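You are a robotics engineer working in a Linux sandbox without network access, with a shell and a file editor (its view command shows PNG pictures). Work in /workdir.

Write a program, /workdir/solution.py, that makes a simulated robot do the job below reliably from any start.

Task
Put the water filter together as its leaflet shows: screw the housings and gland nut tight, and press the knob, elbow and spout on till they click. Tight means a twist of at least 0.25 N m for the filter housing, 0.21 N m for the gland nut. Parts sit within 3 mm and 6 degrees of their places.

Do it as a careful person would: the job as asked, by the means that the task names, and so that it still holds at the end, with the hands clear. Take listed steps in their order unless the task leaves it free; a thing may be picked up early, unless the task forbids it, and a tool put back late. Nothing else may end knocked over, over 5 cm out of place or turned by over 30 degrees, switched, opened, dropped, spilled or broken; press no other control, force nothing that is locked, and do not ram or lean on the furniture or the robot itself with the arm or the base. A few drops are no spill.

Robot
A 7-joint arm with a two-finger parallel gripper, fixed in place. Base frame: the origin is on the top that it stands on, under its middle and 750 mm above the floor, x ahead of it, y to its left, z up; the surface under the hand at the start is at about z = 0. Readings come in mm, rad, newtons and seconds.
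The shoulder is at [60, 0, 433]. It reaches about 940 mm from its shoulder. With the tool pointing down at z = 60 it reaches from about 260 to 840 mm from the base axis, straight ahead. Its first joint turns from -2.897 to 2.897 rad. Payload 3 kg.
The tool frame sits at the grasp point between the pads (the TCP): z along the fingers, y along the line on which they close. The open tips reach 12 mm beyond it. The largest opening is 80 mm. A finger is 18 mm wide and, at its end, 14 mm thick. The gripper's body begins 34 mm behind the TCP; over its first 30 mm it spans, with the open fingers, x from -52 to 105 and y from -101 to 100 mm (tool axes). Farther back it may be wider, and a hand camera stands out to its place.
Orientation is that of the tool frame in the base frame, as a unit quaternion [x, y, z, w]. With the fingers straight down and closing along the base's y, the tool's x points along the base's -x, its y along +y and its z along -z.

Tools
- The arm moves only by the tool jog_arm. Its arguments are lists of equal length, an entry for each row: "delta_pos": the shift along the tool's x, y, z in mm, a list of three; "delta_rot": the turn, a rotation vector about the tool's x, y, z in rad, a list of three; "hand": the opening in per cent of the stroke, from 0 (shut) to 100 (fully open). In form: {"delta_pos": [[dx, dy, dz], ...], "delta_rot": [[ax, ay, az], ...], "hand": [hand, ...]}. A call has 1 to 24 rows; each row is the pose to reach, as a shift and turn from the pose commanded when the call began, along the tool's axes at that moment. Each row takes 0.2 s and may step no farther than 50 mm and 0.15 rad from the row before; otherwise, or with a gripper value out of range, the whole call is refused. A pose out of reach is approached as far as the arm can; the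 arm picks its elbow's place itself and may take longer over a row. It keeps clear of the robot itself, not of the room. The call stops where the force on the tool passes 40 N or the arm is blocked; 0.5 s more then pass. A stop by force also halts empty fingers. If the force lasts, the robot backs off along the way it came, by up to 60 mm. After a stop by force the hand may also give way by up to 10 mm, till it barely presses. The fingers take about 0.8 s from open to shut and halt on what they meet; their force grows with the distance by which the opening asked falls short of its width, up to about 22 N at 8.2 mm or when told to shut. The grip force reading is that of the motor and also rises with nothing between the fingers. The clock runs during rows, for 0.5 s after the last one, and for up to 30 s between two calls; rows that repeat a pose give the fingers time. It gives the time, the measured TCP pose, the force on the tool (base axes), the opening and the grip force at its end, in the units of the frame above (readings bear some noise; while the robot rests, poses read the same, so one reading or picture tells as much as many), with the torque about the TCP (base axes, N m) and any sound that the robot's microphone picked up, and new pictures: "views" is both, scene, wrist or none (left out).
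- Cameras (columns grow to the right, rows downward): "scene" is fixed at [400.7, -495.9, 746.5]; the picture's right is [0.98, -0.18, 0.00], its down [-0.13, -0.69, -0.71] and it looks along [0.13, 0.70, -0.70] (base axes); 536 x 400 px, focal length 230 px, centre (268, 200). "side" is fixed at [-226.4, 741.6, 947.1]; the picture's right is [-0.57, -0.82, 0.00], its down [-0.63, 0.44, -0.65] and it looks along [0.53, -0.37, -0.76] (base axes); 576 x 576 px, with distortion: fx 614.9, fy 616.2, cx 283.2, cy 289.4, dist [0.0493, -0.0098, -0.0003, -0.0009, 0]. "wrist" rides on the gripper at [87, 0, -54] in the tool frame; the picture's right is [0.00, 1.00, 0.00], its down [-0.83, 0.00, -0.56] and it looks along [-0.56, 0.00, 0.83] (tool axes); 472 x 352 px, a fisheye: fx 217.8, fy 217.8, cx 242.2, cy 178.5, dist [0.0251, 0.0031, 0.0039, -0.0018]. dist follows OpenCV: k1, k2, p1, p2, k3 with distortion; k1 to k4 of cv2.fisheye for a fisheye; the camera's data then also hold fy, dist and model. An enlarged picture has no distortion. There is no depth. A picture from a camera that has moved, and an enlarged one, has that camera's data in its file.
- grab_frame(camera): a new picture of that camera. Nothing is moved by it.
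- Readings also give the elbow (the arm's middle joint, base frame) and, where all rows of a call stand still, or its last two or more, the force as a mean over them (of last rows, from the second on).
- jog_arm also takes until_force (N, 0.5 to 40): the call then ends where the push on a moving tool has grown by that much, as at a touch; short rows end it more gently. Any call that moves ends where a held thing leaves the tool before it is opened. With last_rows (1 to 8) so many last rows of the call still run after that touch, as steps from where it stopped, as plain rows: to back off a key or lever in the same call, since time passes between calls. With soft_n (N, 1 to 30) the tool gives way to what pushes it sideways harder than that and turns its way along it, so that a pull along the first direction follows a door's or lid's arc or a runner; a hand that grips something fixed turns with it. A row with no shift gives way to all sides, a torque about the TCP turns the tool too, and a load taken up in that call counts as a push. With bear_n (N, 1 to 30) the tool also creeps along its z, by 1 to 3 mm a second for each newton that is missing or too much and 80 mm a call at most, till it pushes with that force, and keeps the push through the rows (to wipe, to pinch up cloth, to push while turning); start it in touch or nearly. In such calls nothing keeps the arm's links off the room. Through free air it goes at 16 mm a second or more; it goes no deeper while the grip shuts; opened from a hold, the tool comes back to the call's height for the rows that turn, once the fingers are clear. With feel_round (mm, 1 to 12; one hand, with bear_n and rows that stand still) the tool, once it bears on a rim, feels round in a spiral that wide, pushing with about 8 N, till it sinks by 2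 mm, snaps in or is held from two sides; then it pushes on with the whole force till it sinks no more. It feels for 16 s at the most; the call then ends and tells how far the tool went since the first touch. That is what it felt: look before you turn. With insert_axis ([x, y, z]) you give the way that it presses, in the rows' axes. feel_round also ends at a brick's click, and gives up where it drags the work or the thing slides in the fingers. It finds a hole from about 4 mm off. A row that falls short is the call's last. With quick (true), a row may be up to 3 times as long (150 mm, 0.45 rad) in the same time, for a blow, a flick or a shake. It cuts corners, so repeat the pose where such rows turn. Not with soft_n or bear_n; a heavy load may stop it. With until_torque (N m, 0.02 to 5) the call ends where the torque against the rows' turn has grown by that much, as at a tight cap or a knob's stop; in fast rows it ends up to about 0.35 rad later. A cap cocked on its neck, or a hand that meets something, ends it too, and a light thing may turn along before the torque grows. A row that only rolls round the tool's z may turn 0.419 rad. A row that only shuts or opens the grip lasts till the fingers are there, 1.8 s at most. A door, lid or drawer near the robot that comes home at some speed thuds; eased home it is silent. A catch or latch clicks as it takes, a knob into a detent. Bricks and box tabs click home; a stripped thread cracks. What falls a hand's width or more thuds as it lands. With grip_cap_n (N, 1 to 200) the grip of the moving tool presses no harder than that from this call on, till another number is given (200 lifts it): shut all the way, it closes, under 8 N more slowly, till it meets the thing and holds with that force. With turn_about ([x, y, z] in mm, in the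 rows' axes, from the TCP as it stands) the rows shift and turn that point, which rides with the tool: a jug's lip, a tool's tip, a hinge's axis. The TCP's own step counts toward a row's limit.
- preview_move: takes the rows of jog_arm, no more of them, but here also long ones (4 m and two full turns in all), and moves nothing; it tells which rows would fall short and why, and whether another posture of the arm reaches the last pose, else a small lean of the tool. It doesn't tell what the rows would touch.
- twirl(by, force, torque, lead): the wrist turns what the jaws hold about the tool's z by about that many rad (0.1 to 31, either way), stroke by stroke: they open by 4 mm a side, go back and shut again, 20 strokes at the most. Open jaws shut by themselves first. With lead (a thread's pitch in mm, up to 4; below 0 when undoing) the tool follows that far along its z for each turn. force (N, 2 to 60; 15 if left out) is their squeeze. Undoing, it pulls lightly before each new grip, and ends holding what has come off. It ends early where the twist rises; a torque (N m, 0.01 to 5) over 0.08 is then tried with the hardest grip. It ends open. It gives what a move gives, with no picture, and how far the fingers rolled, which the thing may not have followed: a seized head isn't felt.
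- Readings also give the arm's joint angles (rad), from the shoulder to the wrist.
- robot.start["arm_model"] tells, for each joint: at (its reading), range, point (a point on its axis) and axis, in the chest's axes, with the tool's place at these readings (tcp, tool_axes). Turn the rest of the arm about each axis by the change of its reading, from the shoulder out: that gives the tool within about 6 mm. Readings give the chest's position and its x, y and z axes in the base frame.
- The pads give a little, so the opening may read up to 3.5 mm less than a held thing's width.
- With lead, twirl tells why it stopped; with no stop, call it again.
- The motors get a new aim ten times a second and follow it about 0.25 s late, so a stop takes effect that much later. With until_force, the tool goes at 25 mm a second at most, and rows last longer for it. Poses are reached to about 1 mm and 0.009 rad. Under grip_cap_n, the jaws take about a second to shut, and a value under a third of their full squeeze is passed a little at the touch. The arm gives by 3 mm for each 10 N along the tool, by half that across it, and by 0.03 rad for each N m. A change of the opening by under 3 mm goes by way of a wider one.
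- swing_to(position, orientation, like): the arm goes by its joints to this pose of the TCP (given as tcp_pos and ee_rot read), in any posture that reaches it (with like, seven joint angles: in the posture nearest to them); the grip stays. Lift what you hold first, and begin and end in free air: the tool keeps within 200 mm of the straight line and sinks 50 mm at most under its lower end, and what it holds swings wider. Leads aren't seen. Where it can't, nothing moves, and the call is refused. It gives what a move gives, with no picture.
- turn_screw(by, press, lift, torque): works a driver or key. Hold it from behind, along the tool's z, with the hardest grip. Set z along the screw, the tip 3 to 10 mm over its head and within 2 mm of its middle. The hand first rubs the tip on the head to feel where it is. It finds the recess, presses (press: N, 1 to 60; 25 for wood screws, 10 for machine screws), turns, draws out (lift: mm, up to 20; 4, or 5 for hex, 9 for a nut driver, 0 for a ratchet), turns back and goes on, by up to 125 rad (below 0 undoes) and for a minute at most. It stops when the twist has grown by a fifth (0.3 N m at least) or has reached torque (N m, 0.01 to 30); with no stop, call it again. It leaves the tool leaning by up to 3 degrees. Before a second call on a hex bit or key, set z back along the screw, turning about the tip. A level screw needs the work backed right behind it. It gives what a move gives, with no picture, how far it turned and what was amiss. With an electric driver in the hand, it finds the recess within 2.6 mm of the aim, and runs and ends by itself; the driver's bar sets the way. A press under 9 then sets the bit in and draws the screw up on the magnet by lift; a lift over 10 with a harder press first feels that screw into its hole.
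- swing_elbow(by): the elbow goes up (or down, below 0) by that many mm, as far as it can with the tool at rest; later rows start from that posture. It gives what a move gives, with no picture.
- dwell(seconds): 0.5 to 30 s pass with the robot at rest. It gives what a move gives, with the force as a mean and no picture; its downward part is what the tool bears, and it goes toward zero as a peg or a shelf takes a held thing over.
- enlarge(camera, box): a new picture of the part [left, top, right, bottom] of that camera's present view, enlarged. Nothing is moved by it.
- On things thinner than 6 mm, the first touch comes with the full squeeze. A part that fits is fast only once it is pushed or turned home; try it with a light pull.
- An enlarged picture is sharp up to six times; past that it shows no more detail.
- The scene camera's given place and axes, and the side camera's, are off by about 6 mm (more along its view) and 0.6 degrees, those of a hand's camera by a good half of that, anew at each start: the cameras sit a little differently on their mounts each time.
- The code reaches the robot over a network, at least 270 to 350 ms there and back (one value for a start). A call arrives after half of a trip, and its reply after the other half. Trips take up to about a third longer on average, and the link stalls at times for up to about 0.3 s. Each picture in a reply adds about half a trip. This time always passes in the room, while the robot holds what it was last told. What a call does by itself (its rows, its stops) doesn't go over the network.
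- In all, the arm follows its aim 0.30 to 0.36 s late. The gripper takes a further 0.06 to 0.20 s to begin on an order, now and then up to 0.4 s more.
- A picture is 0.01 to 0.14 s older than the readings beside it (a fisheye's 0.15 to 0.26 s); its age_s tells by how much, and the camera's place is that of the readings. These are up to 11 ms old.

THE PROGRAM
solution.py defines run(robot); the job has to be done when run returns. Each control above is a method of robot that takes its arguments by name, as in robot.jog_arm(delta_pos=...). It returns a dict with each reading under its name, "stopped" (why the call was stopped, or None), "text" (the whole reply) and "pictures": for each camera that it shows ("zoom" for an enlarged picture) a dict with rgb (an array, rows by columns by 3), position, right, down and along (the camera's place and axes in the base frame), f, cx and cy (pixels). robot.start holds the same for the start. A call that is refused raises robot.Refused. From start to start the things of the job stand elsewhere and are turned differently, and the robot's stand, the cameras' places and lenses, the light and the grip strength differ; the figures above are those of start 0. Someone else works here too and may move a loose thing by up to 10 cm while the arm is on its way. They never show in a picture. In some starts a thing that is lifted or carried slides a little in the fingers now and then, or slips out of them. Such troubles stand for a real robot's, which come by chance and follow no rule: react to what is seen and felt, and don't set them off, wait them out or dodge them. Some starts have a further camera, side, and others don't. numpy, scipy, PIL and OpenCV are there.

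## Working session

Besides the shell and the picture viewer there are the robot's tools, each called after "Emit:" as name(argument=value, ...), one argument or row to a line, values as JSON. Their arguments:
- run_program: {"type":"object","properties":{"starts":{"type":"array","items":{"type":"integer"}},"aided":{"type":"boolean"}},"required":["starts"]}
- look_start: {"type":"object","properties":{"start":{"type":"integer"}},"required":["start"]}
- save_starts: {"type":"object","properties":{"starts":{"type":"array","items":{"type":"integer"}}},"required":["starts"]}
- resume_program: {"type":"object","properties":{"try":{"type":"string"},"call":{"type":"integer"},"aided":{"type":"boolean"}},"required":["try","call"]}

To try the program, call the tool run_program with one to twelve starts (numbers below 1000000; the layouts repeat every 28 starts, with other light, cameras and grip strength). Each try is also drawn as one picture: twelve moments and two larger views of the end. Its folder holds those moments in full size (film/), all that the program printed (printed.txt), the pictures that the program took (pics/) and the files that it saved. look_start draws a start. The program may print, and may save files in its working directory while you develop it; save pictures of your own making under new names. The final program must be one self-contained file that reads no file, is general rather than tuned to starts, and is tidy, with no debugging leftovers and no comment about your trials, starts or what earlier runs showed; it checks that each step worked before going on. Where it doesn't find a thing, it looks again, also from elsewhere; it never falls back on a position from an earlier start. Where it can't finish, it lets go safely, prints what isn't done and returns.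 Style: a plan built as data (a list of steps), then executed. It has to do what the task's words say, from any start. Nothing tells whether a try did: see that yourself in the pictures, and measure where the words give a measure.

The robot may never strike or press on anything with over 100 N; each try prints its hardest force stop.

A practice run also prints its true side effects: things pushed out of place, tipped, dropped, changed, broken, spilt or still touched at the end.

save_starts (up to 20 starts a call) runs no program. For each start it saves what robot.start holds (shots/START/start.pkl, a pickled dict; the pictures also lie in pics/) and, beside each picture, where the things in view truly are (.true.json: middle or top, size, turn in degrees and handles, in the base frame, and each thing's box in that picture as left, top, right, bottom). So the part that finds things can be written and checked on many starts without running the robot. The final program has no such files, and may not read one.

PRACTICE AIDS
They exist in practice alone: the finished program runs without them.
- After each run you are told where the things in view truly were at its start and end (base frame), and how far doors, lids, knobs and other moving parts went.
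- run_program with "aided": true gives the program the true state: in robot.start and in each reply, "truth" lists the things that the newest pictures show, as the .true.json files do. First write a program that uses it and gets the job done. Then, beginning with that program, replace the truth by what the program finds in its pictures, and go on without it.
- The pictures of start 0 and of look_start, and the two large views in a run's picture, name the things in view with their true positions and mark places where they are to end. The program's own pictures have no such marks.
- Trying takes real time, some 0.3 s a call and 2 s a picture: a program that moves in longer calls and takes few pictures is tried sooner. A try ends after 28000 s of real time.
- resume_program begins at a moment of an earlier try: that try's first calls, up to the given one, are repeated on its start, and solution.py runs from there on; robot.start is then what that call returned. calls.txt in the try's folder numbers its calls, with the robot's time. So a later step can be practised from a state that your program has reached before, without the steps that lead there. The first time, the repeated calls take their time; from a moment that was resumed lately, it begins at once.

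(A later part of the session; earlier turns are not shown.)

```bash
cd /workdir; cat src/50_planner.py src/60_scout.py
```

```text
# ---------------------------------------------------------------- planning postures and ways

LOW_CLUTTER = box((-2000, 2000), (-2000, 2000), (-500, 70))      # where unknown things may stand


@dataclass
class Station:
    """A short path of the tool, from where it works out to free air, with joints for each pose."""
    index: int
    poses: np.ndarray
    joints: np.ndarray
    cost: float


def posture_cost(q, solids, balls):
    """How cramped each posture is; infinite where it may not be taken."""
    cost = np.full(len(q), np.inf)
    valid = joint_room(q) > 0.03
    if valid.any():
        q = q[valid]
        room, own = arm_gaps(q, solids, balls)
        room = room.min(-1)
        tight = (6 * np.exp(-(room - 12) / 12) + 6 * np.exp(-(own - 7) / 10) + 4 * np.exp(-joint_room(q) / 0.12)
                 + 3 * np.exp(-(q[:, 3] - 0.6) / 0.2) + q[:, 2] ** 2 * (0.8 + 2 * np.exp(-np.abs(q[:, 1]) / 0.15)))
        cost[valid] = np.where((room > 12) & (own > 7), tight, np.inf)
    return cost


def hand_cost(poses, solids, gap):
    """How cramped the hand is at each pose; infinite where it would touch."""
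    balls, body = hand_balls(gap), len(HAND_BALLS)
    centres, solids = apply(poses, balls[:, :3]), solids + STAND[:2]
    back = gaps(centres[:, :body], balls[:body, 3], solids)
    tips = gaps(centres[:, body:], balls[body:, 3], solids)
    cost = (8 * np.exp(-(back - 3) / 5) + 3 * np.exp(-tips / 3)).sum(-1)
    return np.where((back.min(-1) > 3) & (tips.min(-1) > 0.3), cost, np.inf)


def stations(paths, solids, gap, extra=0.0, most=160):
    """The best ways for the arm to run any of the paths (n, k, 4, 4), cheapest first."""
    cost = np.zeros(len(paths)) + extra
    for poses in (paths[:, :1], paths):
        free = np.flatnonzero(np.isfinite(cost))
        if len(free):
            cost[free] += hand_cost(poses[free].reshape(-1, 4, 4), solids, gap).reshape(len(free), -1).max(-1) / 2
    free = np.flatnonzero(np.isfinite(cost))
    if not len(free):
        return []
    balls = hand_balls(gap)[::3]
    q, index = postures(paths[free, 0], int(np.clip(900 // len(free), 24, 120)))
    index = free[index]
    track, worst = q[:, None], posture_cost(q, solids, balls)
    for k in range(1, paths.shape[1] + 1):
        total = worst + cost[index]
        keep = np.argsort(total)[:min(np.isfinite(total).sum(), 4 * most if k < paths.shape[1] else most)]
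        track, worst, index = track[keep], worst[keep], index[keep]
        if k < paths.shape[1] and len(keep):
            track = np.concatenate([track, follow(track[:, -1], paths[index, k])[:, None]], 1)
            worst = np.maximum(worst, posture_cost(track[:, -1], solids, balls))
    return [Station(i, paths[i], joints, c + cost[i]) for i, joints, c in zip(index, track, worst)]


def travel(a, b):
    """A measure of the way between postures."""
    return np.linalg.norm(a - b, axis=-1)


def route(start, goal, solids, balls, rng):
    """Postures to pass through from start to goal, along straight lines of the joints; None if there are none."""
    def slack(q):
        hand = gaps(apply(link_frames(q)[:, 7], balls[:, :3]), balls[:, 3], solids + STAND[:2] + [LOW_CLUTTER])
        return np.column_stack([hand, *arm_gaps(q, solids, balls)])

    ends = np.array([start, goal])
    given = slack(ends) - 1.5
    wanted = np.append(np.full(given.shape[1] - 1, 28), 16)

    def clear(q):
        grown = given + 30 * travel(q[:, None], ends)[..., None]
        return (slack(q) > np.minimum(grown.min(1), wanted)).all(-1)

    def joined(a, b):
        q = np.linspace(a, b, int(travel(a, b) / 0.03) + 9)[1:]
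        return clear(q[4::8]).all() and clear(q).all()

    if joined(start, goal):
        return [goal]
    for spread in (0.35, 0.7, 1.2):
        share = np.clip(rng.uniform(-0.3, 1.3, (700, 1)), 0, 1)
        q = start + share * (goal - start) + rng.normal(0, spread, (700, 7)) * rng.uniform(0.2, 1, (700, 1))
        q = np.clip(q, LOW + 0.1, HIGH - 0.1)
        nodes = np.concatenate([ends, q[clear(q)][:160]])
        toll = 0.3 + np.maximum(link_frames(nodes)[:, 7, 2, 3] - 250, 0) / 250
        rest = 1.6 * travel(nodes, goal)
        queue, parent, tests = [(0.0, 0.0, 0, 0)], {}, 0
        while queue and tests < 500:
            _, spent, node, before = heapq.heappop(queue)
            tests += node not in parent
            if node in parent or (node and not joined(nodes[before], nodes[node])):
                continue
            parent[node] = before
            if node == 1:
                way = [1]
                while parent[way[0]]:
                    way.insert(0, parent[way[0]])
                return list(nodes[way])
            for other, cost in enumerate(spent + travel(nodes, nodes[node]) + toll):
                heapq.heappush(queue, (cost + rest[other], cost, other, node))
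    return None


def legs(start, goal):
    """Split a line of the joints into legs along which the tool keeps near its chord."""
    tool = link_frames(np.linspace(start, goal, 9))[:, 7, :3, 3]
    bow = np.linalg.norm(tool - np.linspace(tool[0], tool[-1], 9), axis=-1).max()
    if bow < 110 and tool[:, 2].min() > min(tool[0, 2], tool[-1, 2]) - 30:
        return [goal]
    middle = (start + goal) / 2
    return legs(start, middle) + legs(middle, goal)


def rows_along(start, way):
    """Tool poses, close enough to be rows, along the joint lines from start through the way."""
    q = np.concatenate([np.linspace(a, b, 40) for a, b in zip([start, *way], way)])
    poses = link_frames(q)[:, 7]
    steps = np.maximum(apart(poses[:-1], poses[1:], 250) / 30, np.abs(np.diff(q, axis=0)).max(-1) / 0.13)
    done = np.concatenate([[0], np.cumsum(steps)])
    marks = np.linspace(0, done[-1], int(done[-1]) + 2)[1:]
    return link_frames(np.stack([np.interp(marks, done, column) for column in q.T], -1))[:, 7]


@dataclass
class Carry:
    """Rows that take a held part from over one station to over another."""
    cost: float
    pick: Station
    rows: np.ndarray
    place: Station


def carrying(picks, place, solids, balls, rng):
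    """The best carry to a place from any of the picks, which differ only in the arm's posture; None if there is none.
    A jogged arm chooses its own elbow, so each posture is followed along the rows."""
    way = route(picks[0].joints[-1], place.joints[-1], solids, balls, rng)
    if way is None:
        return None
    rows, q = rows_along(picks[0].joints[-1], way), np.array([pick.joints[-1] for pick in picks])
    track = np.array([q := follow(q, pose) for pose in [*rows, *place.poses[::-1]]])
    cramp = posture_cost(track.reshape(-1, 7), solids, balls[::3]).reshape(len(track), -1)
    costs = (place.cost - posture_cost(place.joints, solids, balls[::3]).max() + cramp[len(rows):].max(0)
             + 0.5 * cramp[:len(rows)].max(0) + 0.05 * len(rows) + [pick.cost for pick in picks])
    return Carry(costs.min(), picks[costs.argmin()], rows, place) if np.isfinite(costs.min()) else None


def unlike(postures, costs, count):
    """The indices of the cheapest few postures that differ well from one another."""
    chosen, costs = [], np.array(costs, float)
    while len(chosen) < count and np.isfinite(costs).any():
        chosen.append(costs.argmin())
        costs[travel(postures, postures[chosen[-1]]) < 0.9] = np.inf
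    return chosen


# ---------------------------------------------------------------- getting about and looking

LOOKOUTS = [(-0.55, 0, elbow, 0, wrist, -math.pi) for elbow, wrist in ((2.585, 0.68), (2.55, 0.62), (2.62, 0.75))]
BEARINGS = (-134 * DEG, 100 * DEG)
CLUTTER = box((-2000, 2000), (-2000, 2000), (0, 140))      # where things not yet found may stand
MOUNT_SLACK = (4, 4, 8, 0.008, 0.008, 0.008)
DEMANDS = (0.68, 0.68, 0.66, 0.58, 0.4)      # the score that a small part needs from close by, round by round of a search
SMALL = 26.0


class Scout:
    """Moves the empty hand about and keeps the room's model true to the pictures."""

    def __init__(self, arm, room):
        self.arm, self.room = arm, room
        self.lens = Lens(CAMERA.copy(), np.ones(3, np.float32))
        self.fisheye = arm.robot.start["pictures"]["wrist"]
        self.rng = np.random.default_rng(0)

    def shoot(self, offset, half):
        """An enlarged picture of a square of the hand camera's view, `offset` pixels off its axis."""
        size = np.array(self.fisheye["rgb"].shape[1::-1])
        u, v = np.clip(np.add(offset, (self.fisheye["cx"], self.fisheye["cy"])), half, size - half)
        reply = self.arm.robot.enlarge(camera="wrist", box=[round(a) for a in (u - half, v - half, u + half, v + half)])
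        self.arm.listen(reply)
        return View(reply["pictures"]["zoom"], self.lens, self.arm.gap)

    def look(self, point, radius):
        """An enlarged picture of what is within `radius` of a point."""
        local, f = apply(inverse(self.arm.pose @ self.lens.mount), point), self.fisheye["f"]
        half = np.clip(f * math.atan2(radius, np.linalg.norm(local)), 40, 100)
        return self.shoot(f * between(local, Z) * unit(local[:2]), int(half))

    def swing(self, way):
        for joints in way:
            for leg in legs(self.arm.joints, joints):
                if not self.arm.swing(leg):
                    raise Trouble("the arm was stopped on its way")

    def go(self, joints, extra=()):
        """Take the empty hand to a posture, round the things in the room."""
        way = route(self.arm.joints, joints, self.room.obstacles() + list(extra), hand_balls(self.arm.opening), self.rng)
        if way is None:
            raise Trouble("there is no clear way for the arm")
        self.swing(way)

    def visit(self, point, distance, spins=np.arange(8) * 45, earlier=()):
        """Aim the camera at a point from above, from another side than in earlier views,
        with the hand over anything that may stand around."""
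        tilts = turn(headings(8)[:, :3, 0], np.array([[14], [32]]) * DEG).reshape(-1, 1, 4, 4)
        eyes = (shift(point) @ tilts @ turn(Z, np.array(spins) * DEG) @ shift(0, 0, distance) @ DOWN).reshape(-1, 4, 4)
        around = [solid for solid in self.room.in_sight() if solid.distance(point) > 12]
        extra = 12.0 * hidden(eyes[:, :3, 3], point, around, -8.0)
        for view in earlier:
            extra += 12 * np.exp(-(np.linalg.norm(unit(eyes[:, :3, 3] - point) - unit(view.eye - point), axis=-1) / 0.5) ** 2)
        found = stations((eyes @ inverse(CAMERA))[:, None], self.room.obstacles() + [CLUTTER], self.arm.opening, extra)
        if found:
            self.go(min(found, key=lambda station: station.cost + travel(station.joints[0], self.arm.joints)).joints[0], [CLUTTER])
            self.arm.jog([self.arm.aim])
        return bool(found)

    def survey(self, number):
        """Pictures of everything in reach, taken on a sweep of the first joint."""
        bearings = np.linspace(*BEARINGS, 10 + number % 2)[::1 if self.arm.joints[0] < np.mean(BEARINGS) else -1]
        postures = [np.array([bearing, *LOOKOUTS[number % 3]]) for bearing in bearings]
        raised = np.array([np.clip(self.arm.joints[0], *BEARINGS), *postures[0][1:]])
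        if self.room.base.pose is None:
            self.arm.line(shift(0, 0, max(460 - self.arm.pose[2, 3], 0)) @ self.arm.pose, 45)
            self.swing([raised])
        else:
            self.go(raised, [CLUTTER])
        views = []
        for joints in postures:
            self.swing([joints])
            views += [self.shoot((0, -78), 100), self.shoot((0, 8), 84)]
        return views

    def calibrate(self, views):
        """Learn the camera's white and its true place on the hand from the base, seen from several sides."""
        room, base = self.room, self.room.base
        self.lens.white = room.white(views)
        for view in views:
            view.develop()
        room.search_leaflet(views)
        close, start = [], heading(self.arm.pose[:3, 1]) / DEG
        for spin_by, along, distance in ((0, -110, 250), (90, 110, 330), (180, -110, 330), (270, 110, 250)):
            point = apply(base.pose, (along, 0, BASE_TOP))
            if self.visit(point, distance, start + spin_by + np.array([-25, 0, 25])):
                close.append(self.look(point, 115))
        for reach, some in ((12, close), (6, close), (4, close + views)):
            base.pose = fit(BASE, base.pose, some or views, STAND, reach=reach, mount_slack=MOUNT_SLACK)
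        base.score = score(BASE, base.pose, close or views, STAND)

    def take_stock(self):
        """Find the base, then the board and the parts."""
        room = self.room
        for number in range(3):
            views = self.survey(number)
            if room.base.score < SURE and room.search(room.base, views):
                self.calibrate(views)
            if room.base.score < SURE:
                room.base.pose, room.walls, self.lens.mount = None, [], CAMERA.copy()
                continue
            if all([room.search(thing, views) for thing in [room.board] + room.parts if thing.pose is None]):
                break
        for thing in (room.base, room.board):
            if thing.pose is None:
                raise Trouble(f"the {thing.name} is nowhere to be seen")
        room.board.kind = BOARD
        for part in room.parts:
            part.score = min(part.score, LIKELY if part.kind.size < SMALL or part.kind is SPOUT else 1.0)
        room.spots = [part.middle * (1, 1, 0) for part in room.parts if part.pose is not None and abs(part.pose[2, 3]) < 3]

    def confirm(self, thing, views):
        """Set a thing's place right from close pictures; tells whether the last of them shows it there."""
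        others = self.room.in_sight(thing)
        pose = fit(thing.kind, thing.pose, views, others, IN_PLACE)
        thing.score = score(thing.kind, pose, views[-1:], others)
        if thing.score > LIKELY:
            thing.pose, thing.score = pose, 1.0
        return thing.score > LIKELY

    def blind_to(self, thing, view):
        """Whether too little of the thing is in view to judge by."""
        outline = thing.kind.outline
        return view.visible(outline, thing.pose, self.room.in_sight(thing)).sum() < 0.3 * view.samples(outline, thing.pose)[2].sum()

    def views_of(self, place, radius):
        """Pictures from two sides of what is within `radius` of a place."""
        views = []
        for _ in range(2):
            if self.visit(place, 250 + 0.55 * radius, earlier=views):
                views.append(self.look(place, radius))
        return views

    def inspect(self, part):
        """Search for a part close to its last place; tells whether it is there."""
        room, place, radius = self.room, part.middle, 35 + part.kind.size
        views = self.views_of(place, radius)
        if min(solid.distance(place) for solid in room.board.solids()) < radius / 2:
            room.locate(room.board, views)
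        return room.search(part, views, near(place, radius))

    def find(self, part):
        """Make sure of a part whose place is in doubt: look where it was, then around there, then everywhere.
        What does not look right from close by is passed over, unless nothing better turns up."""
        if part.score > SURE:
            return
        last, decoys, seen = None if part.pose is None else part.middle, [], [(0.0, None)]

        def examine():
            decoys.append(part.middle)
            seen.append((min(part.score, LIKELY), part.pose))
            self.inspect(part)
            seen.append((part.score, part.pose))
            seen.sort(key=lambda pair: -pair[0])

        for number in range(0 if last is not None else 2, len(DEMANDS)):
            demand = min(DEMANDS[number], 1.0 if part.kind.size < SMALL else SURE)
            if number == 0:
                examine()
            else:
                views, within = (self.views_of(last, 200), near(last, 200)) if number == 1 else (self.survey(number), None)
                for _ in range(3):
                    if seen[0][0] <= demand and self.room.search(part, views, within, decoys):
                        examine()
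            if seen[0][0] > demand:
                part.pose, part.score = seen[0][1], 1.0
                return
        part.pose, part.score = None, 0.0
        raise Trouble(f"the {part.name} is nowhere to be seen")

    def track_down(self, carrier):
        """Find the base or the board anew, though it may have been moved."""
        self.room.locate(carrier, self.views_of(carrier.middle, 220), widely=True)

    def locate(self, carrier, view):
        """Set right the pose of the base or the board from a picture, and go in search of it if it is not there."""
        self.room.locate(carrier, [view])
        if carrier.score < LOST:
            self.track_down(carrier)


def near(place, radius):
    return lambda point: np.linalg.norm((point - place)[:2]) < 1.15 * radius
```

```bash
cd /workdir; cat src/70_grips.py src/90_plan.py
```

```text
# ---------------------------------------------------------------- choosing grips

ROOM_TO_OPEN = 13.0       # by how much the fingers open wider than the part
LIFT, HOVER = 75.0, 19.0


@dataclass
class Seat:
    """Where a part goes on the base or the board. Heights are counted from its final place there."""
    on: str
    pose: np.ndarray
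    entry: float          # the height at which it may first touch
    let_go: float = 0.0   # the height at which the fingers leave it
    play: float = 4.5     # how far short of that it may seem to stop


STANDS = {ELBOW: Seat("board", shift(*ELBOW_HOLDER, 10), 16), SPOUT: Seat("board", shift(*SPOUT_HOLDER, 10), 34)}
ON_THE_TABLE = Seat("", np.eye(4), 0)


@dataclass
class Goal:
    """The poses that would do for a part in the hand, what each costs later on, and the seat that they are for."""
    poses: np.ndarray
    seat: Seat
    extra: np.ndarray = 0.0
    holds: list = None    # where the part's usual holds are not to be used

    @property
    def rise(self):
        return max(self.seat.entry - self.seat.let_go + HOVER, 60)


@dataclass
class Choice:
    cost: float
    hold: Hold
    pose: np.ndarray      # the part's pose, spun about its axis to suit the hold
    carry: Carry
    goal: Goal


def up(height, pose):
    return shift(np.multiply.outer(height, Z)) @ pose


def ways_out(tools, rise, slant=0.0):
    """For tool poses (n, 4, 4): paths upward, square to the line on which the fingers close, or back along the fingers."""
    closing = tools[:, :3, 1]
    direction = unit((1 - slant) * (Z - closing[:, 2:] * closing) - slant * tools[:, :3, 2])
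    return shift(direction[:, None] * np.linspace(0, rise, 4)[:, None]) @ tools[:, None]


def workable(tools, rise, solids, width, extra=0.0, slant=0.0):
    """The stations for those tool poses that point down and close nearly level."""
    slope = np.abs(tools[:, 2, 1])
    extra = extra + np.where((slope < 0.6) & (tools[:, 2, 2] < -0.35), 15 * slope, np.inf)
    return stations(ways_out(tools, rise, slant), solids, width + ROOM_TO_OPEN, extra)


def holds_as_it_lies(part, solids):
    """The best holds from above across any piece of the part that lies fairly level."""
    found, pieces = [], part.solids()
    leans = (turn(Y, np.arange(-24, 25, 12) * DEG)[:, None] @ DOWN @ headings(2)).reshape(-1, 4, 4)
    for piece in (piece for piece in pieces if abs(piece.pose[2, 2]) < 0.85):
        (radius, _, half), others = piece.half, [other for other in pieces if other is not piece]
        places = shift([(x, 0, z) for x in np.arange(-half - 6, half + 7, 2 + half / 15) for z in np.arange(-4, 16, 1.5)])
        tools = (shift(piece.pose[:3, 3]) @ turn(Z, heading(piece.pose[:3, 2])) @ places[:, None] @ leans).reshape(-1, 4, 4)
        axis = apply(inverse(tools), apply(piece.pose, on_axis(*np.arange(-half, half))))
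        covered = ((np.abs(axis[..., 0]) < 8) & (np.abs(axis[..., 2] - 2.5) < 7.5)).sum(-1)
        tools, covered = tools[covered > 2], covered[covered > 2]
        fingers = np.concatenate([hand_balls(2 * radius + gap)[len(HAND_BALLS):] for gap in (2, ROOM_TO_OPEN)])
        costs = 30 / covered + np.linalg.norm(tools[:, :3, 3] - part.middle, axis=-1) / 5 + 20 * (1 + tools[:, 2, 2])
        totals = costs + hand_cost(tools, solids, 2 * radius + ROOM_TO_OPEN)
        totals[clearance(apply(tools, fingers[:, :3]), fingers[:, 3], others) < 0] = np.inf
        found += [Hold(inverse(part.pose) @ tools[k], 2 * radius, costs[k]) for k in unlike(tools[:, :3, :3].reshape(-1, 9) * 4, totals, 6)]
    return sorted(found, key=lambda hold: hold.cost)


def loaded_hand(kind, grip, width):
    """Spheres that fill the hand and the part that it holds, in the tool frame."""
    return np.concatenate([hand_balls(width), np.column_stack([apply(inverse(grip), kind.balls[:, :3]), kind.balls[:, 3]])])


def choose(part, goal, solids, toll, rng):
    """The best way to take the part up and carry it to the goal; None if there is none.
    `toll` gives what it costs to get the empty hand to postures."""
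    def tolled(picks):
        return sorted((replace(pick, cost=pick.cost + toll(pick.joints[-1])) for pick in picks), key=lambda pick: pick.cost)

    options, best, poses = [], None, part.pose @ (part.kind.spins if goal.holds is None else headings(1))
    for hold in part.kind.holds if goal.holds is None else goal.holds:
        if sum(option[0] < hold.cost + 9 for option in options) > 3:
            break
        picks = workable(poses @ hold.tool, LIFT, solids, hold.width)
        if not picks and (part.kind not in STANDS or part.pose[2, 2] < 0.7):
            picks = workable(poses @ hold.tool, LIFT, solids, hold.width, 2.0, slant=1.0)
        places = picks and workable(goal.poses @ hold.tool, goal.rise, solids, hold.width, goal.extra)
        pairs = [(pick, place) for pick in tolled(picks)[:80] for place in places[:80]]
        if pairs:
            ends = np.array([[pick.joints[-1], place.joints[-1]] for pick, place in pairs])
            costs = hold.cost + travel(ends[:, 0], ends[:, 1]) + [pick.cost + place.cost for pick, place in pairs]
            options += [(costs[k], hold, *pairs[k]) for k in unlike(ends.reshape(-1, 14), costs, 8)]
    for tried, (cost, hold, pick, place) in enumerate(sorted(options, key=lambda option: option[0])[:24]):
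        if best and best.cost < cost + 2 + tried:
            break
        family = tolled(stations(pick.poses[None], solids, hold.width + ROOM_TO_OPEN))
        family = [pick] + [replace(other, index=pick.index) for other in family[::len(family) // 24 + 1]]
        carry = carrying(family, place, solids, loaded_hand(part.kind, hold.tool, hold.width), rng)
        if carry and (not best or hold.cost + carry.cost < best.cost):
            best = Choice(hold.cost + carry.cost, hold, poses[pick.index], carry, goal)
    return best


def onward_costs(part, rests, goal, solids):
    """For each pose at which the part could be set down: what it costs to take it from there to the goal."""
    costs = np.full(len(rests), np.inf)
    for hold in part.kind.holds:
        if costs.min() < hold.cost + 6:
            break
        places = workable(goal.poses @ hold.tool, goal.rise, solids, hold.width, goal.extra)
        for station in places and workable(rests @ hold.tool, LIFT, solids, hold.width):
            costs[station.index] = min(costs[station.index], hold.cost + station.cost + places[0].cost)
    return costs


def choose_strokes(thread, pose, solids, toll):
    """The hold, the station and the angle of the strokes that turn a part best; None if there are none."""
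    best = (np.inf, None)
    for span in thread.spans:
        for hold in thread.holds:
            if best[0] > hold.cost + 9 / span + 2:
                tools = pose @ headings(72)[:, None] @ turn(Z, np.linspace(0, span, 7)) @ hold.tool
                paths = np.concatenate([tools, ways_out(tools[:, -1], LIFT)[:, 1:]], 1)
                for station in stations(paths, solids, hold.width + 9, most=40):
                    cost = hold.cost + 9 / span + station.cost + toll(station.joints[-1])
                    best = min(best, (cost, (hold, station, span)), key=lambda pair: pair[0])
    return best[1]


# ---------------------------------------------------------------- the plan

@dataclass
class Step:
    text: str
    action: object
    part: str
    kind: Kind
    seat: Seat
    options: dict = field(default_factory=dict)


def on_base(at, foot, entry, let_go=0.0, facing=0.0, play=4.5):
    """A seat on the base, from the heights of the part's foot: at the end, at the first touch, and when it is let go."""
    return Seat("base", shift(*at, foot) @ turn(Z, facing * DEG), entry - foot, max(let_go - foot, 0), play)


HOUSING_THREAD = Thread(9.5, 3.0, 0.25, 16, holds(54.6, 104, (0,)), (3.0, 1.6, 0.8))
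NUT_THREAD = Thread(4.4, 1.45, 0.21, 32, holds(30.6, 12, (0, 12, 20, 28, 36)), (1.0, 0.7, 0.45, 0.25))
CARTRIDGES = [("white", "pale"), ("black", "black"), ("orange", "orange")]      # from the inlet end

PLAN = (
    [Step("lay it over its boss", Fitter.put_on, f"seal ring {k + 1}", RING, on_base(at, 32, 64, 36))
     for k, at in enumerate(BOSSES)]
    + [Step("stand it on its pin", Fitter.put_on, f"{name} cartridge", cartridge(colour), on_base(at, 48.5, 64))
       for (name, colour), at in zip(CARTRIDGES, BOSSES)]
    + [Step("screw it tight", Fitter.screw_on, f"filter housing {k + 1}", HOUSING, on_base(at, 35.8, 133.5, 45.3, play=2.8),
            {"thread": HOUSING_THREAD}) for k, at in enumerate(BOSSES)]
    + [Step("stand it in the valve", Fitter.put_on, "valve spindle", SPINDLE, on_base(VALVE, 32, 50.5)),
       Step("screw it tight", Fitter.screw_on, "gland nut", NUT, on_base(VALVE, 39, 76, 43.4), {"thread": NUT_THREAD}),
       Step("press it on", Fitter.press_on, "valve knob", KNOB, on_base(VALVE, 64, 76)),
       Step("press it in", Fitter.press_on, "inlet elbow", ELBOW, on_base(INLET, 32, 48, facing=180)),
       Step("press it in", Fitter.press_on, "swivel spout", SPOUT, on_base(OUTLET, 32, 50.5, facing=-90))])
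TRIES = 4


def free_the_hand(fitter):
    """Set down what is held, and lift the hand clear."""
    arm = fitter.arm
    try:
        if fitter.held:
            fitter.set_down(fitter.upright(fitter.held))
    except Trouble:
        if fitter.held:
            fitter.held.score = 0.0
            arm.line(up(-fitter.held.pose[2, 3], arm.aim), 4, until_force=4)
            fitter.let_go(LIFT)
    if arm.gap < STROKE - 2:
        arm.fingers(arm.gap + ROOM_TO_OPEN)
    arm.line(up(max(190 - arm.aim[2, 3], 0), arm.aim), 12)


def carry_out(fitter, step, part):
    """Do a step; after a trouble, look at the base and the board anew and try again."""
    fitter.shunned.clear()
    for tried in range(1, TRIES + 1):
        try:
            for carrier in (fitter.room.base, fitter.room.board) if tried > 1 else ():
                fitter.scout.track_down(carrier)
            return step.action(fitter, part, step.seat, **step.options)
        except (Trouble, fitter.arm.robot.Refused) as trouble:
            print(f"{step.part}: {trouble}")
            free_the_hand(fitter)
    raise Trouble(f"the {step.part} has been tried {TRIES} times")


def run(robot):
    parts = [Thing(step.part, step.kind) for step in PLAN]
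    fitter, done = Fitter(robot, parts), 0
    try:
        fitter.scout.take_stock()
        for step, part in zip(PLAN, parts):
            carry_out(fitter, step, part)
            done += 1
        free_the_hand(fitter)
    except (Trouble, robot.Refused) as trouble:
        print(f"Stopped: {trouble}")
    for step in PLAN[done:]:
        print(f"Not done: {step.part}, {step.text}")
```

```bash
cd /workdir; cat src/80_fitter.py
```

```text
# ---------------------------------------------------------------- handling the parts

SLID, UNMOVED = (1e-3, 1e-3, 3, 1e-5, 1e-5, 1e-5), (0.1, 0.1, 0.1, 1e-5, 1e-5, 1e-5)
PECKS = sorted(((1.6 * (i + j % 2 / 2), 1.35 * j) for i in range(-5, 6) for j in range(-2, 3)),      # along the pads, and across
               key=lambda peck: math.hypot(*peck) + 0.45 * peck[1] ** 2)[:36]
FULL_SQUEEZE = 200
NEW_GRIP, AWKWARD = 10.0, 20.0      # what it costs to set a part down on the way, and from which cost on that is weighed
LAST_RESORT = 80.0                  # what it costs to put it aside without knowing how it will come to lie


@dataclass
class Thread:
    """A screw joint, and the holds and stroke angles with which it can be turned."""
    length: float
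    pitch: float
    tight: float          # N m
    squeeze: float        # N
    holds: list
    spans: tuple


class Fitter:
    """Takes parts up and puts them on. `grip` is the tool's pose in the frame of the part that it holds."""

    def __init__(self, robot, parts):
        self.arm, self.room = Arm(robot), Room(parts)
        self.scout = Scout(self.arm, self.room)
        self.held = self.grip = self.width = self.taken_at = None
        self.shunned = []     # postures from which the present step has gone wrong

    def toll(self, joints):
        """What it costs to bring the empty hand to a posture."""
        return 0.4 * travel(joints, self.arm.joints) + 6 * sum(travel(joints, other) < 0.7 for other in self.shunned)

    def goal(self, part, seat):
        carrier = getattr(self.room, seat.on)
        return Goal(up(seat.let_go, carrier.pose @ seat.pose @ part.kind.spins), seat)

    def on_the_table(self, part, rests):
        """The part in any of the resting poses, at the clearest places on the board or where parts have stood."""
        room = self.room
        spots = [spot for spot in room.spots if np.linalg.norm(spot - room.base.middle) < 350]
        spots = np.array(spots + list(apply(room.board.pose, BOARD_SPOTS)))
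        space = gaps(spots[:, None] + 20 * Z, np.zeros(1), room.in_sight(part, room.board), 130).min(-1)
        merit = space - np.abs(np.linalg.norm(spots - SHOULDER * (1, 1, 0), axis=-1) - 450) / 4
        spots = spots[unlike(spots / 60, -merit + 1000 * (space < part.kind.size), 3)]
        centred = shift(-apply(rests, part.kind.middle) * (1, 1, 0)) @ rests
        poses = (shift(spots)[:, None] @ centred).reshape(-1, 4, 4)
        free = clearance(apply(poses, part.kind.balls[:, :3]), part.kind.balls[:, 3], room.in_sight(part)) > -1
        return Goal(poses[free], ON_THE_TABLE)

    def upright(self, part):
        """Where the part can be stood upright."""
        if part.kind in STANDS:
            return Goal(self.room.board.pose @ STANDS[part.kind].pose @ headings(24), STANDS[part.kind])
        return self.on_the_table(part, headings(12))

    def lying(self, part):
        rests = part.kind.rests[part.kind.rests[:, 2, 2] < 0.5]
        return self.on_the_table(part, rests @ turn(Z, part.kind.symmetric * math.pi / 2))

    def aside(self, part):
        """Anywhere in the open, the way it lies now, by any hold."""
        lowest = (apply(part.pose, part.kind.balls[:, :3])[:, 2] - part.kind.balls[:, 3]).min()
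        goal = self.on_the_table(part, headings(12) @ up(-lowest, part.pose))
        return replace(goal, extra=LAST_RESORT, holds=holds_as_it_lies(part, self.room.obstacles(part)))

    def prepare(self, part, seat):
        """How to take the part up, and where to: its seat, or first a place where it can be gripped better."""
        goals, solids = [self.goal(part, seat)], self.room.obstacles(part)
        choices = [choose(part, goals[0], solids, self.toll, self.scout.rng)]
        for stage in [self.upright] * (1 + (part.kind in STANDS)) + [self.lying] * int(part.pose[2, 2] < 0.7):
            if any(choice and choice.cost < AWKWARD + NEW_GRIP * len(goals) for choice in choices):
                break
            rest = stage(part)
            onward = np.min([onward_costs(part, rest.poses, goal, solids) for goal in goals], axis=0)
            goals.append(replace(rest, extra=NEW_GRIP + onward))
            choices.append(choose(part, goals[-1], solids, self.toll, self.scout.rng))
        if not any(choice and choice.cost < LAST_RESORT + AWKWARD for choice in choices):
            choices.append(choose(part, self.aside(part), solids, self.toll, self.scout.rng))
        if not any(choices):
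            part.score = 0.0
            raise Trouble(f"the hand cannot get at the {part.name}")
        return min(filter(None, choices), key=lambda choice: choice.cost)

    def take(self, part, seat):
        """Find the part, grip it and lift it; returns the choice that was made for it."""
        arm, scout = self.arm, self.scout
        for _ in range(6):
            scout.find(part)
            choice = self.prepare(part, seat)
            part.pose, part.on, hold, pick = choice.pose, None, choice.hold, choice.carry.pick
            arm.fingers(hold.width + ROOM_TO_OPEN)
            scout.go(pick.joints[-1])
            arm.jog([arm.aim])
            views = [scout.look(part.middle, 100)]
            if not scout.blind_to(part, views[0]) and not scout.confirm(part, views):
                continue
            way = part.pose @ inverse(choice.pose) @ pick.poses
            if apart(way[0], pick.poses[0], 40) > 5:
                continue
            if arm.line(way[-1]) and self.reach(way[0]):
                views.append(scout.look(part.middle, 20 + part.kind.size))
                in_place = scout.blind_to(part, views[1]) or scout.confirm(part, views)
                if in_place and apart(part.pose @ hold.tool, way[0], 20) < 3 and self.close_on(part, hold):
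                    if self.move(stride(arm.aim, way[1], 5), until_force=12) and self.move(stride(way[1], way[-1], 15)):
                        return choice
                    self.move(stride(arm.aim, way[0], 4), until_force=4)
            self.held, part.score = None, 0.0
            self.shunned.append(pick.joints[-1])
            arm.fingers(hold.width + ROOM_TO_OPEN)
            arm.line(way[-1], 12)
        raise Trouble(f"the {part.name} could not be gripped")

    def reach(self, tool):
        """Bring the open fingers down round a part; it will do if their tips touch just short of the pose."""
        arm = self.arm
        return arm.line(tool, 5, until_force=5) or (apart(arm.pose, tool) < 3 and arm.line(up(0.6, arm.pose)))

    def close_on(self, part, hold):
        """Shut the fingers, which centre the part between them; tells whether they hold it."""
        self.arm.jog([self.arm.aim], [0], grip_cap_n=FULL_SQUEEZE)
        if not -4.5 < self.arm.gap - hold.width < 2:
            return False
        off = inverse(self.arm.pose) @ part.pose @ hold.tool
        self.grip = hold.tool @ inverse(shift(off[:3, 3] * (1, 0, 1)) @ turn(Y, rotvec(off)[1]))
        self.held, self.width, self.taken_at = part, hold.width, self.arm.pose
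        return True

    def move(self, rows, **options):
        """Jog with a part in the fingers; tells whether all rows were run."""
        arm, part = self.arm, self.held
        done = arm.jog(rows, **options)
        part.pose = arm.pose @ inverse(self.grip)
        if "left the tool" in arm.stopped or arm.gap < self.width - 5:
            part.pose, part.score, self.held = up(-part.pose[2, 3], part.pose), 0.0, None
            raise Trouble(f"the {part.name} slipped out of the fingers")
        return done

    def plan_carry(self, goal):
        """A carry from the present posture to the goal; None if there is none."""
        arm, solids = self.arm, self.room.obstacles(self.held)
        here, balls = Station(0, arm.pose[None], arm.joints[None], 0.0), loaded_hand(self.held.kind, self.grip, self.width)
        places = workable(goal.poses @ self.grip, goal.rise, solids, self.width, goal.extra)
        ends = np.reshape([place.joints[-1] for place in places], (-1, 7))
        tries = unlike(ends, travel(ends, arm.joints) + [place.cost for place in places], 10)
        return next(filter(None, (carrying([here], places[k], solids, balls, self.scout.rng) for k in tries)), None)

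    def bring(self, goal, carry):
        """Bring the held part over one of the goal's poses, and return that pose."""
        for _ in range(2):
            carry = carry or self.plan_carry(goal)
            if carry and self.move(stride(self.arm.aim, carry.rows[0]) + list(carry.rows[1:])):
                return goal.poses[carry.place.index]
            carry = None
        raise Trouble(f"the {self.held.name} could not be carried to its place")

    def notice_slide(self, view):
        """See whether the held part has slid between the fingers, along any way that was down since it was taken up."""
        part, tool, others = self.held, self.arm.pose, self.room.in_sight(self.held)

        def merit(pose):
            return score(part.kind, pose, [view], others, ignore=tool[:3, 1])

        unmoved = max(merit(part.pose), merit(fit(part.kind, part.pose, [view], others, UNMOVED, 1.5)))
        once_up = (tool @ inverse(self.taken_at))[:3, 2]
        ways = unit(np.linspace(Z, once_up, 1 + round(between(Z, once_up) / 0.4)))
        slid = max((fit(part.kind, shift(-depth * way) @ part.pose, [view], others, SLID, 3, aligning(Z, way))
                    for way in ways for depth in range(1, 22, 4)), key=merit)
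        if merit(slid) > 1.33 * unmoved + 0.02 and apart(slid, part.pose) > 2:
            part.pose, self.grip = slid, inverse(slid) @ tool

    def sight(self, pose, seat):
        """From just above, see where the seat is and how the part sits in the fingers; returns the part's goal."""
        arm, part = self.arm, self.held
        hover = up(seat.entry - seat.let_go + HOVER, pose @ self.grip)
        if not self.move(stride(arm.aim, hover, 12) + [hover], until_force=5):
            self.move([up(8, arm.aim)] * 2)
        view = self.scout.look(part.pose[:3, 3], 150)
        self.notice_slide(view)
        if seat.on:
            carrier = getattr(self.room, seat.on)
            pose = inverse(carrier.pose) @ pose
            self.room.locate(carrier, [view])
            pose = carrier.pose @ pose
        return pose

    def lower(self, pose, seat):
        """Lower the held part to a pose; where it stays on a rim, try again a little aside. Tells whether it is there."""
        arm, tool = self.arm, pose @ self.grip
        level = spin(heading(tool[:3, 1]) - math.pi / 2)
        self.move(stride(arm.aim, up(seat.entry - seat.let_go + 12, tool), 4))
        for aside in PECKS if seat.on else PECKS[:1]:
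            end = shift(level @ (*aside, -1 if seat.let_go else -3)) @ tool
            if any(aside):
                clear = up(3.5, arm.aim)
                if not self.move([clear] * 2 + stride(clear, up(clear[2, 3] - end[2, 3], end), 4), until_force=7):
                    return False
            for force, enough in ((4, 2.8), (8, seat.play)):
                self.move(stride(arm.aim, end, 2.5), until_force=force)
                height = arm.pose[2, 3] - tool[2, 3]
                if height < enough or self.clicked() or not seat.on:
                    return True
                if height > 9:
                    break
        return False

    def click(self):
        """Press the held part down till it clicks; tells whether it has."""
        for force in (6, 10, 16, None):
            self.move([self.arm.aim])
            if self.clicked() or not force:
                return self.clicked()
            self.move(stride(self.arm.aim, up(-2 - force / 3, self.arm.aim), 1), until_force=force)

    def clicked(self):
        latch = [sound for sound in self.arm.sounds if any(word in sound for word in ("snap", "click", "pop"))]
        return bool(latch) and "pop" not in latch[-1].split()[-1]

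    def let_go(self, rise):
        self.arm.fingers(self.width + ROOM_TO_OPEN)
        self.held = None
        self.arm.line(up(rise, self.arm.aim), 12, rest=1)

    def set_down(self, goal, carry=None, clicks=False):
        """Carry the held part to the goal, put it on and let go."""
        arm, part, seat = self.arm, self.held, goal.seat
        pose = self.bring(goal, carry)
        for _ in range(2):
            pose = self.sight(pose, seat)
            arm.sounds.clear()
            if self.lower(pose, seat) and (not clicks or self.click()):
                self.let_go(goal.rise)
                part.pose, part.score, part.on = pose, LIKELY, getattr(self.room, seat.on, None)
                return
            self.move(stride(arm.aim, up(seat.entry - seat.let_go + HOVER - part.pose[2, 3] + pose[2, 3], arm.aim), 4))
        raise Trouble(f"the {part.name} would not go on")

    def check(self, part, seat, height=0.0):
        """See that the part sits on its seat, or that much above it."""
        room, scout = self.room, self.scout
        part.on, view = None, scout.look(part.middle, 150)
        scout.locate(room.base, view)
        part.pose = place = up(height, room.base.pose @ seat.pose)

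        def sits():
            ends = np.outer((0, 2), part.kind.middle)
            return np.linalg.norm(apply(part.pose, ends) - apply(place, ends), axis=-1).max() < 3

        if not (scout.confirm(part, [view]) and sits() or scout.inspect(part) and sits()):
            raise Trouble(f"the {part.name} does not sit as it should")
        part.pose, part.score, part.on = place, 1.0, room.base

    def deliver(self, part, seat, clicks=False):
        """Bring a part to its seat, setting it down for a new grip on the way where that is needed."""
        for _ in range(6):
            choice = self.take(part, seat)
            self.set_down(choice.goal, choice.carry, clicks and choice.goal.seat is seat)
            if choice.goal.seat is seat:
                return
        raise Trouble(f"no grip on the {part.name} suits its seat")

    def put_on(self, part, seat):
        self.deliver(part, seat)
        self.check(part, seat)

    def press_on(self, part, seat):
        self.deliver(part, seat, clicks=True)
        self.scout.locate(self.room.base, self.scout.look(part.middle, 150))
        if not self.clicked():
            raise Trouble(f"the {part.name} came loose again")

    def screw_on(self, part, seat, thread):
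        """Put a part on its thread unless it is there, and turn it tight."""
        if part.on is not self.room.base:
            self.deliver(part, seat)
            self.check(part, seat, thread.length)
        self.tighten(part, seat, thread)

    def tighten(self, part, seat, thread):
        """Turn a part clockwise, stroke by stroke, till it is tight."""
        arm, place = self.arm, self.room.base.pose @ seat.pose
        strokes = choose_strokes(thread, place, self.room.obstacles(part), self.toll)
        if not strokes:
            raise Trouble(f"there is no room to turn the {part.name}")
        hold, station, span = strokes
        opening, height, twists = hold.width + 9, part.pose[2, 3] - place[2, 3], []
        arm.fingers(opening)
        self.scout.go(station.joints[-1])
        self.shunned.append(station.joints[-1])
        if not self.reach(up(height, station.poses[6])):
            raise Trouble(f"the fingers met something beside the {part.name}")
        while not is_tight(twists, thread):
            if height < -1.5 * thread.pitch:
                raise Trouble(f"the {part.name} does not get tight")
            begin = up(max(height, 0), station.poses[6])
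            rows = [arm.aim] + stride(arm.aim, begin) + [begin] * 3
            arm.jog(rows, [opening] * (len(rows) - 1) + [0], grip_cap_n=thread.squeeze)
            if abs(arm.gap - hold.width) > 5:
                raise Trouble(f"the fingers have lost the {part.name}")
            height -= self.stroke(begin, place[:3, 3], span, thread, twists) * thread.pitch / math.tau
            part.pose = up(max(height, 0), place)
        if height > 1.2 * thread.pitch:
            raise Trouble(f"the {part.name} sticks on its thread")
        part.pose = place
        arm.fingers(opening)
        arm.line(up(LIFT, arm.aim), 12, rest=1)
        self.scout.locate(self.room.base, self.scout.look(part.middle, 150))

    def stroke(self, begin, axis, span, thread, twists):
        """Turn on from a pose; where the twist rises, in small steps with a reading after each. Returns the angle."""
        arm, angle, wary = self.arm, 0.0, 2 * (max(twists[-2:], default=0) > 0.15)
        while angle < span - 0.02 and not is_tight(twists, thread):
            end = min(angle + 0.05, span) if wary else span
            angles = np.linspace(angle, end, math.ceil((end - angle) / 0.075) + 1)[1:]
            rows = up(-0.6 - angles * thread.pitch / math.tau, about(axis, turn(Z, -angles)) @ begin)
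            if wary:
                arm.jog([rows[-1]] * 2)
            done = wary or arm.jog(rows, until_torque=thread.tight + 0.1)
            if not done and "torque" not in arm.stopped:
                return angle + 0.1
            angle = end if done else max(-rotvec(arm.aim @ inverse(begin))[2], angle)
            twists.append(arm.moment[2])
            wary = 3 if not done or twists[-1] > 0.15 else max(wary - 1, 0)
        return angle


def is_tight(twists, thread):
    """Whether the twist is far over the mark, or has been over it time and again while the fingers slip."""
    shares = np.array(twists[-12:]) / thread.tight
    return (shares[-1:] > 2.4).any() or (shares[-2:] > 1.8).sum() == 2 or (shares > 1.2).sum() >= 6
```

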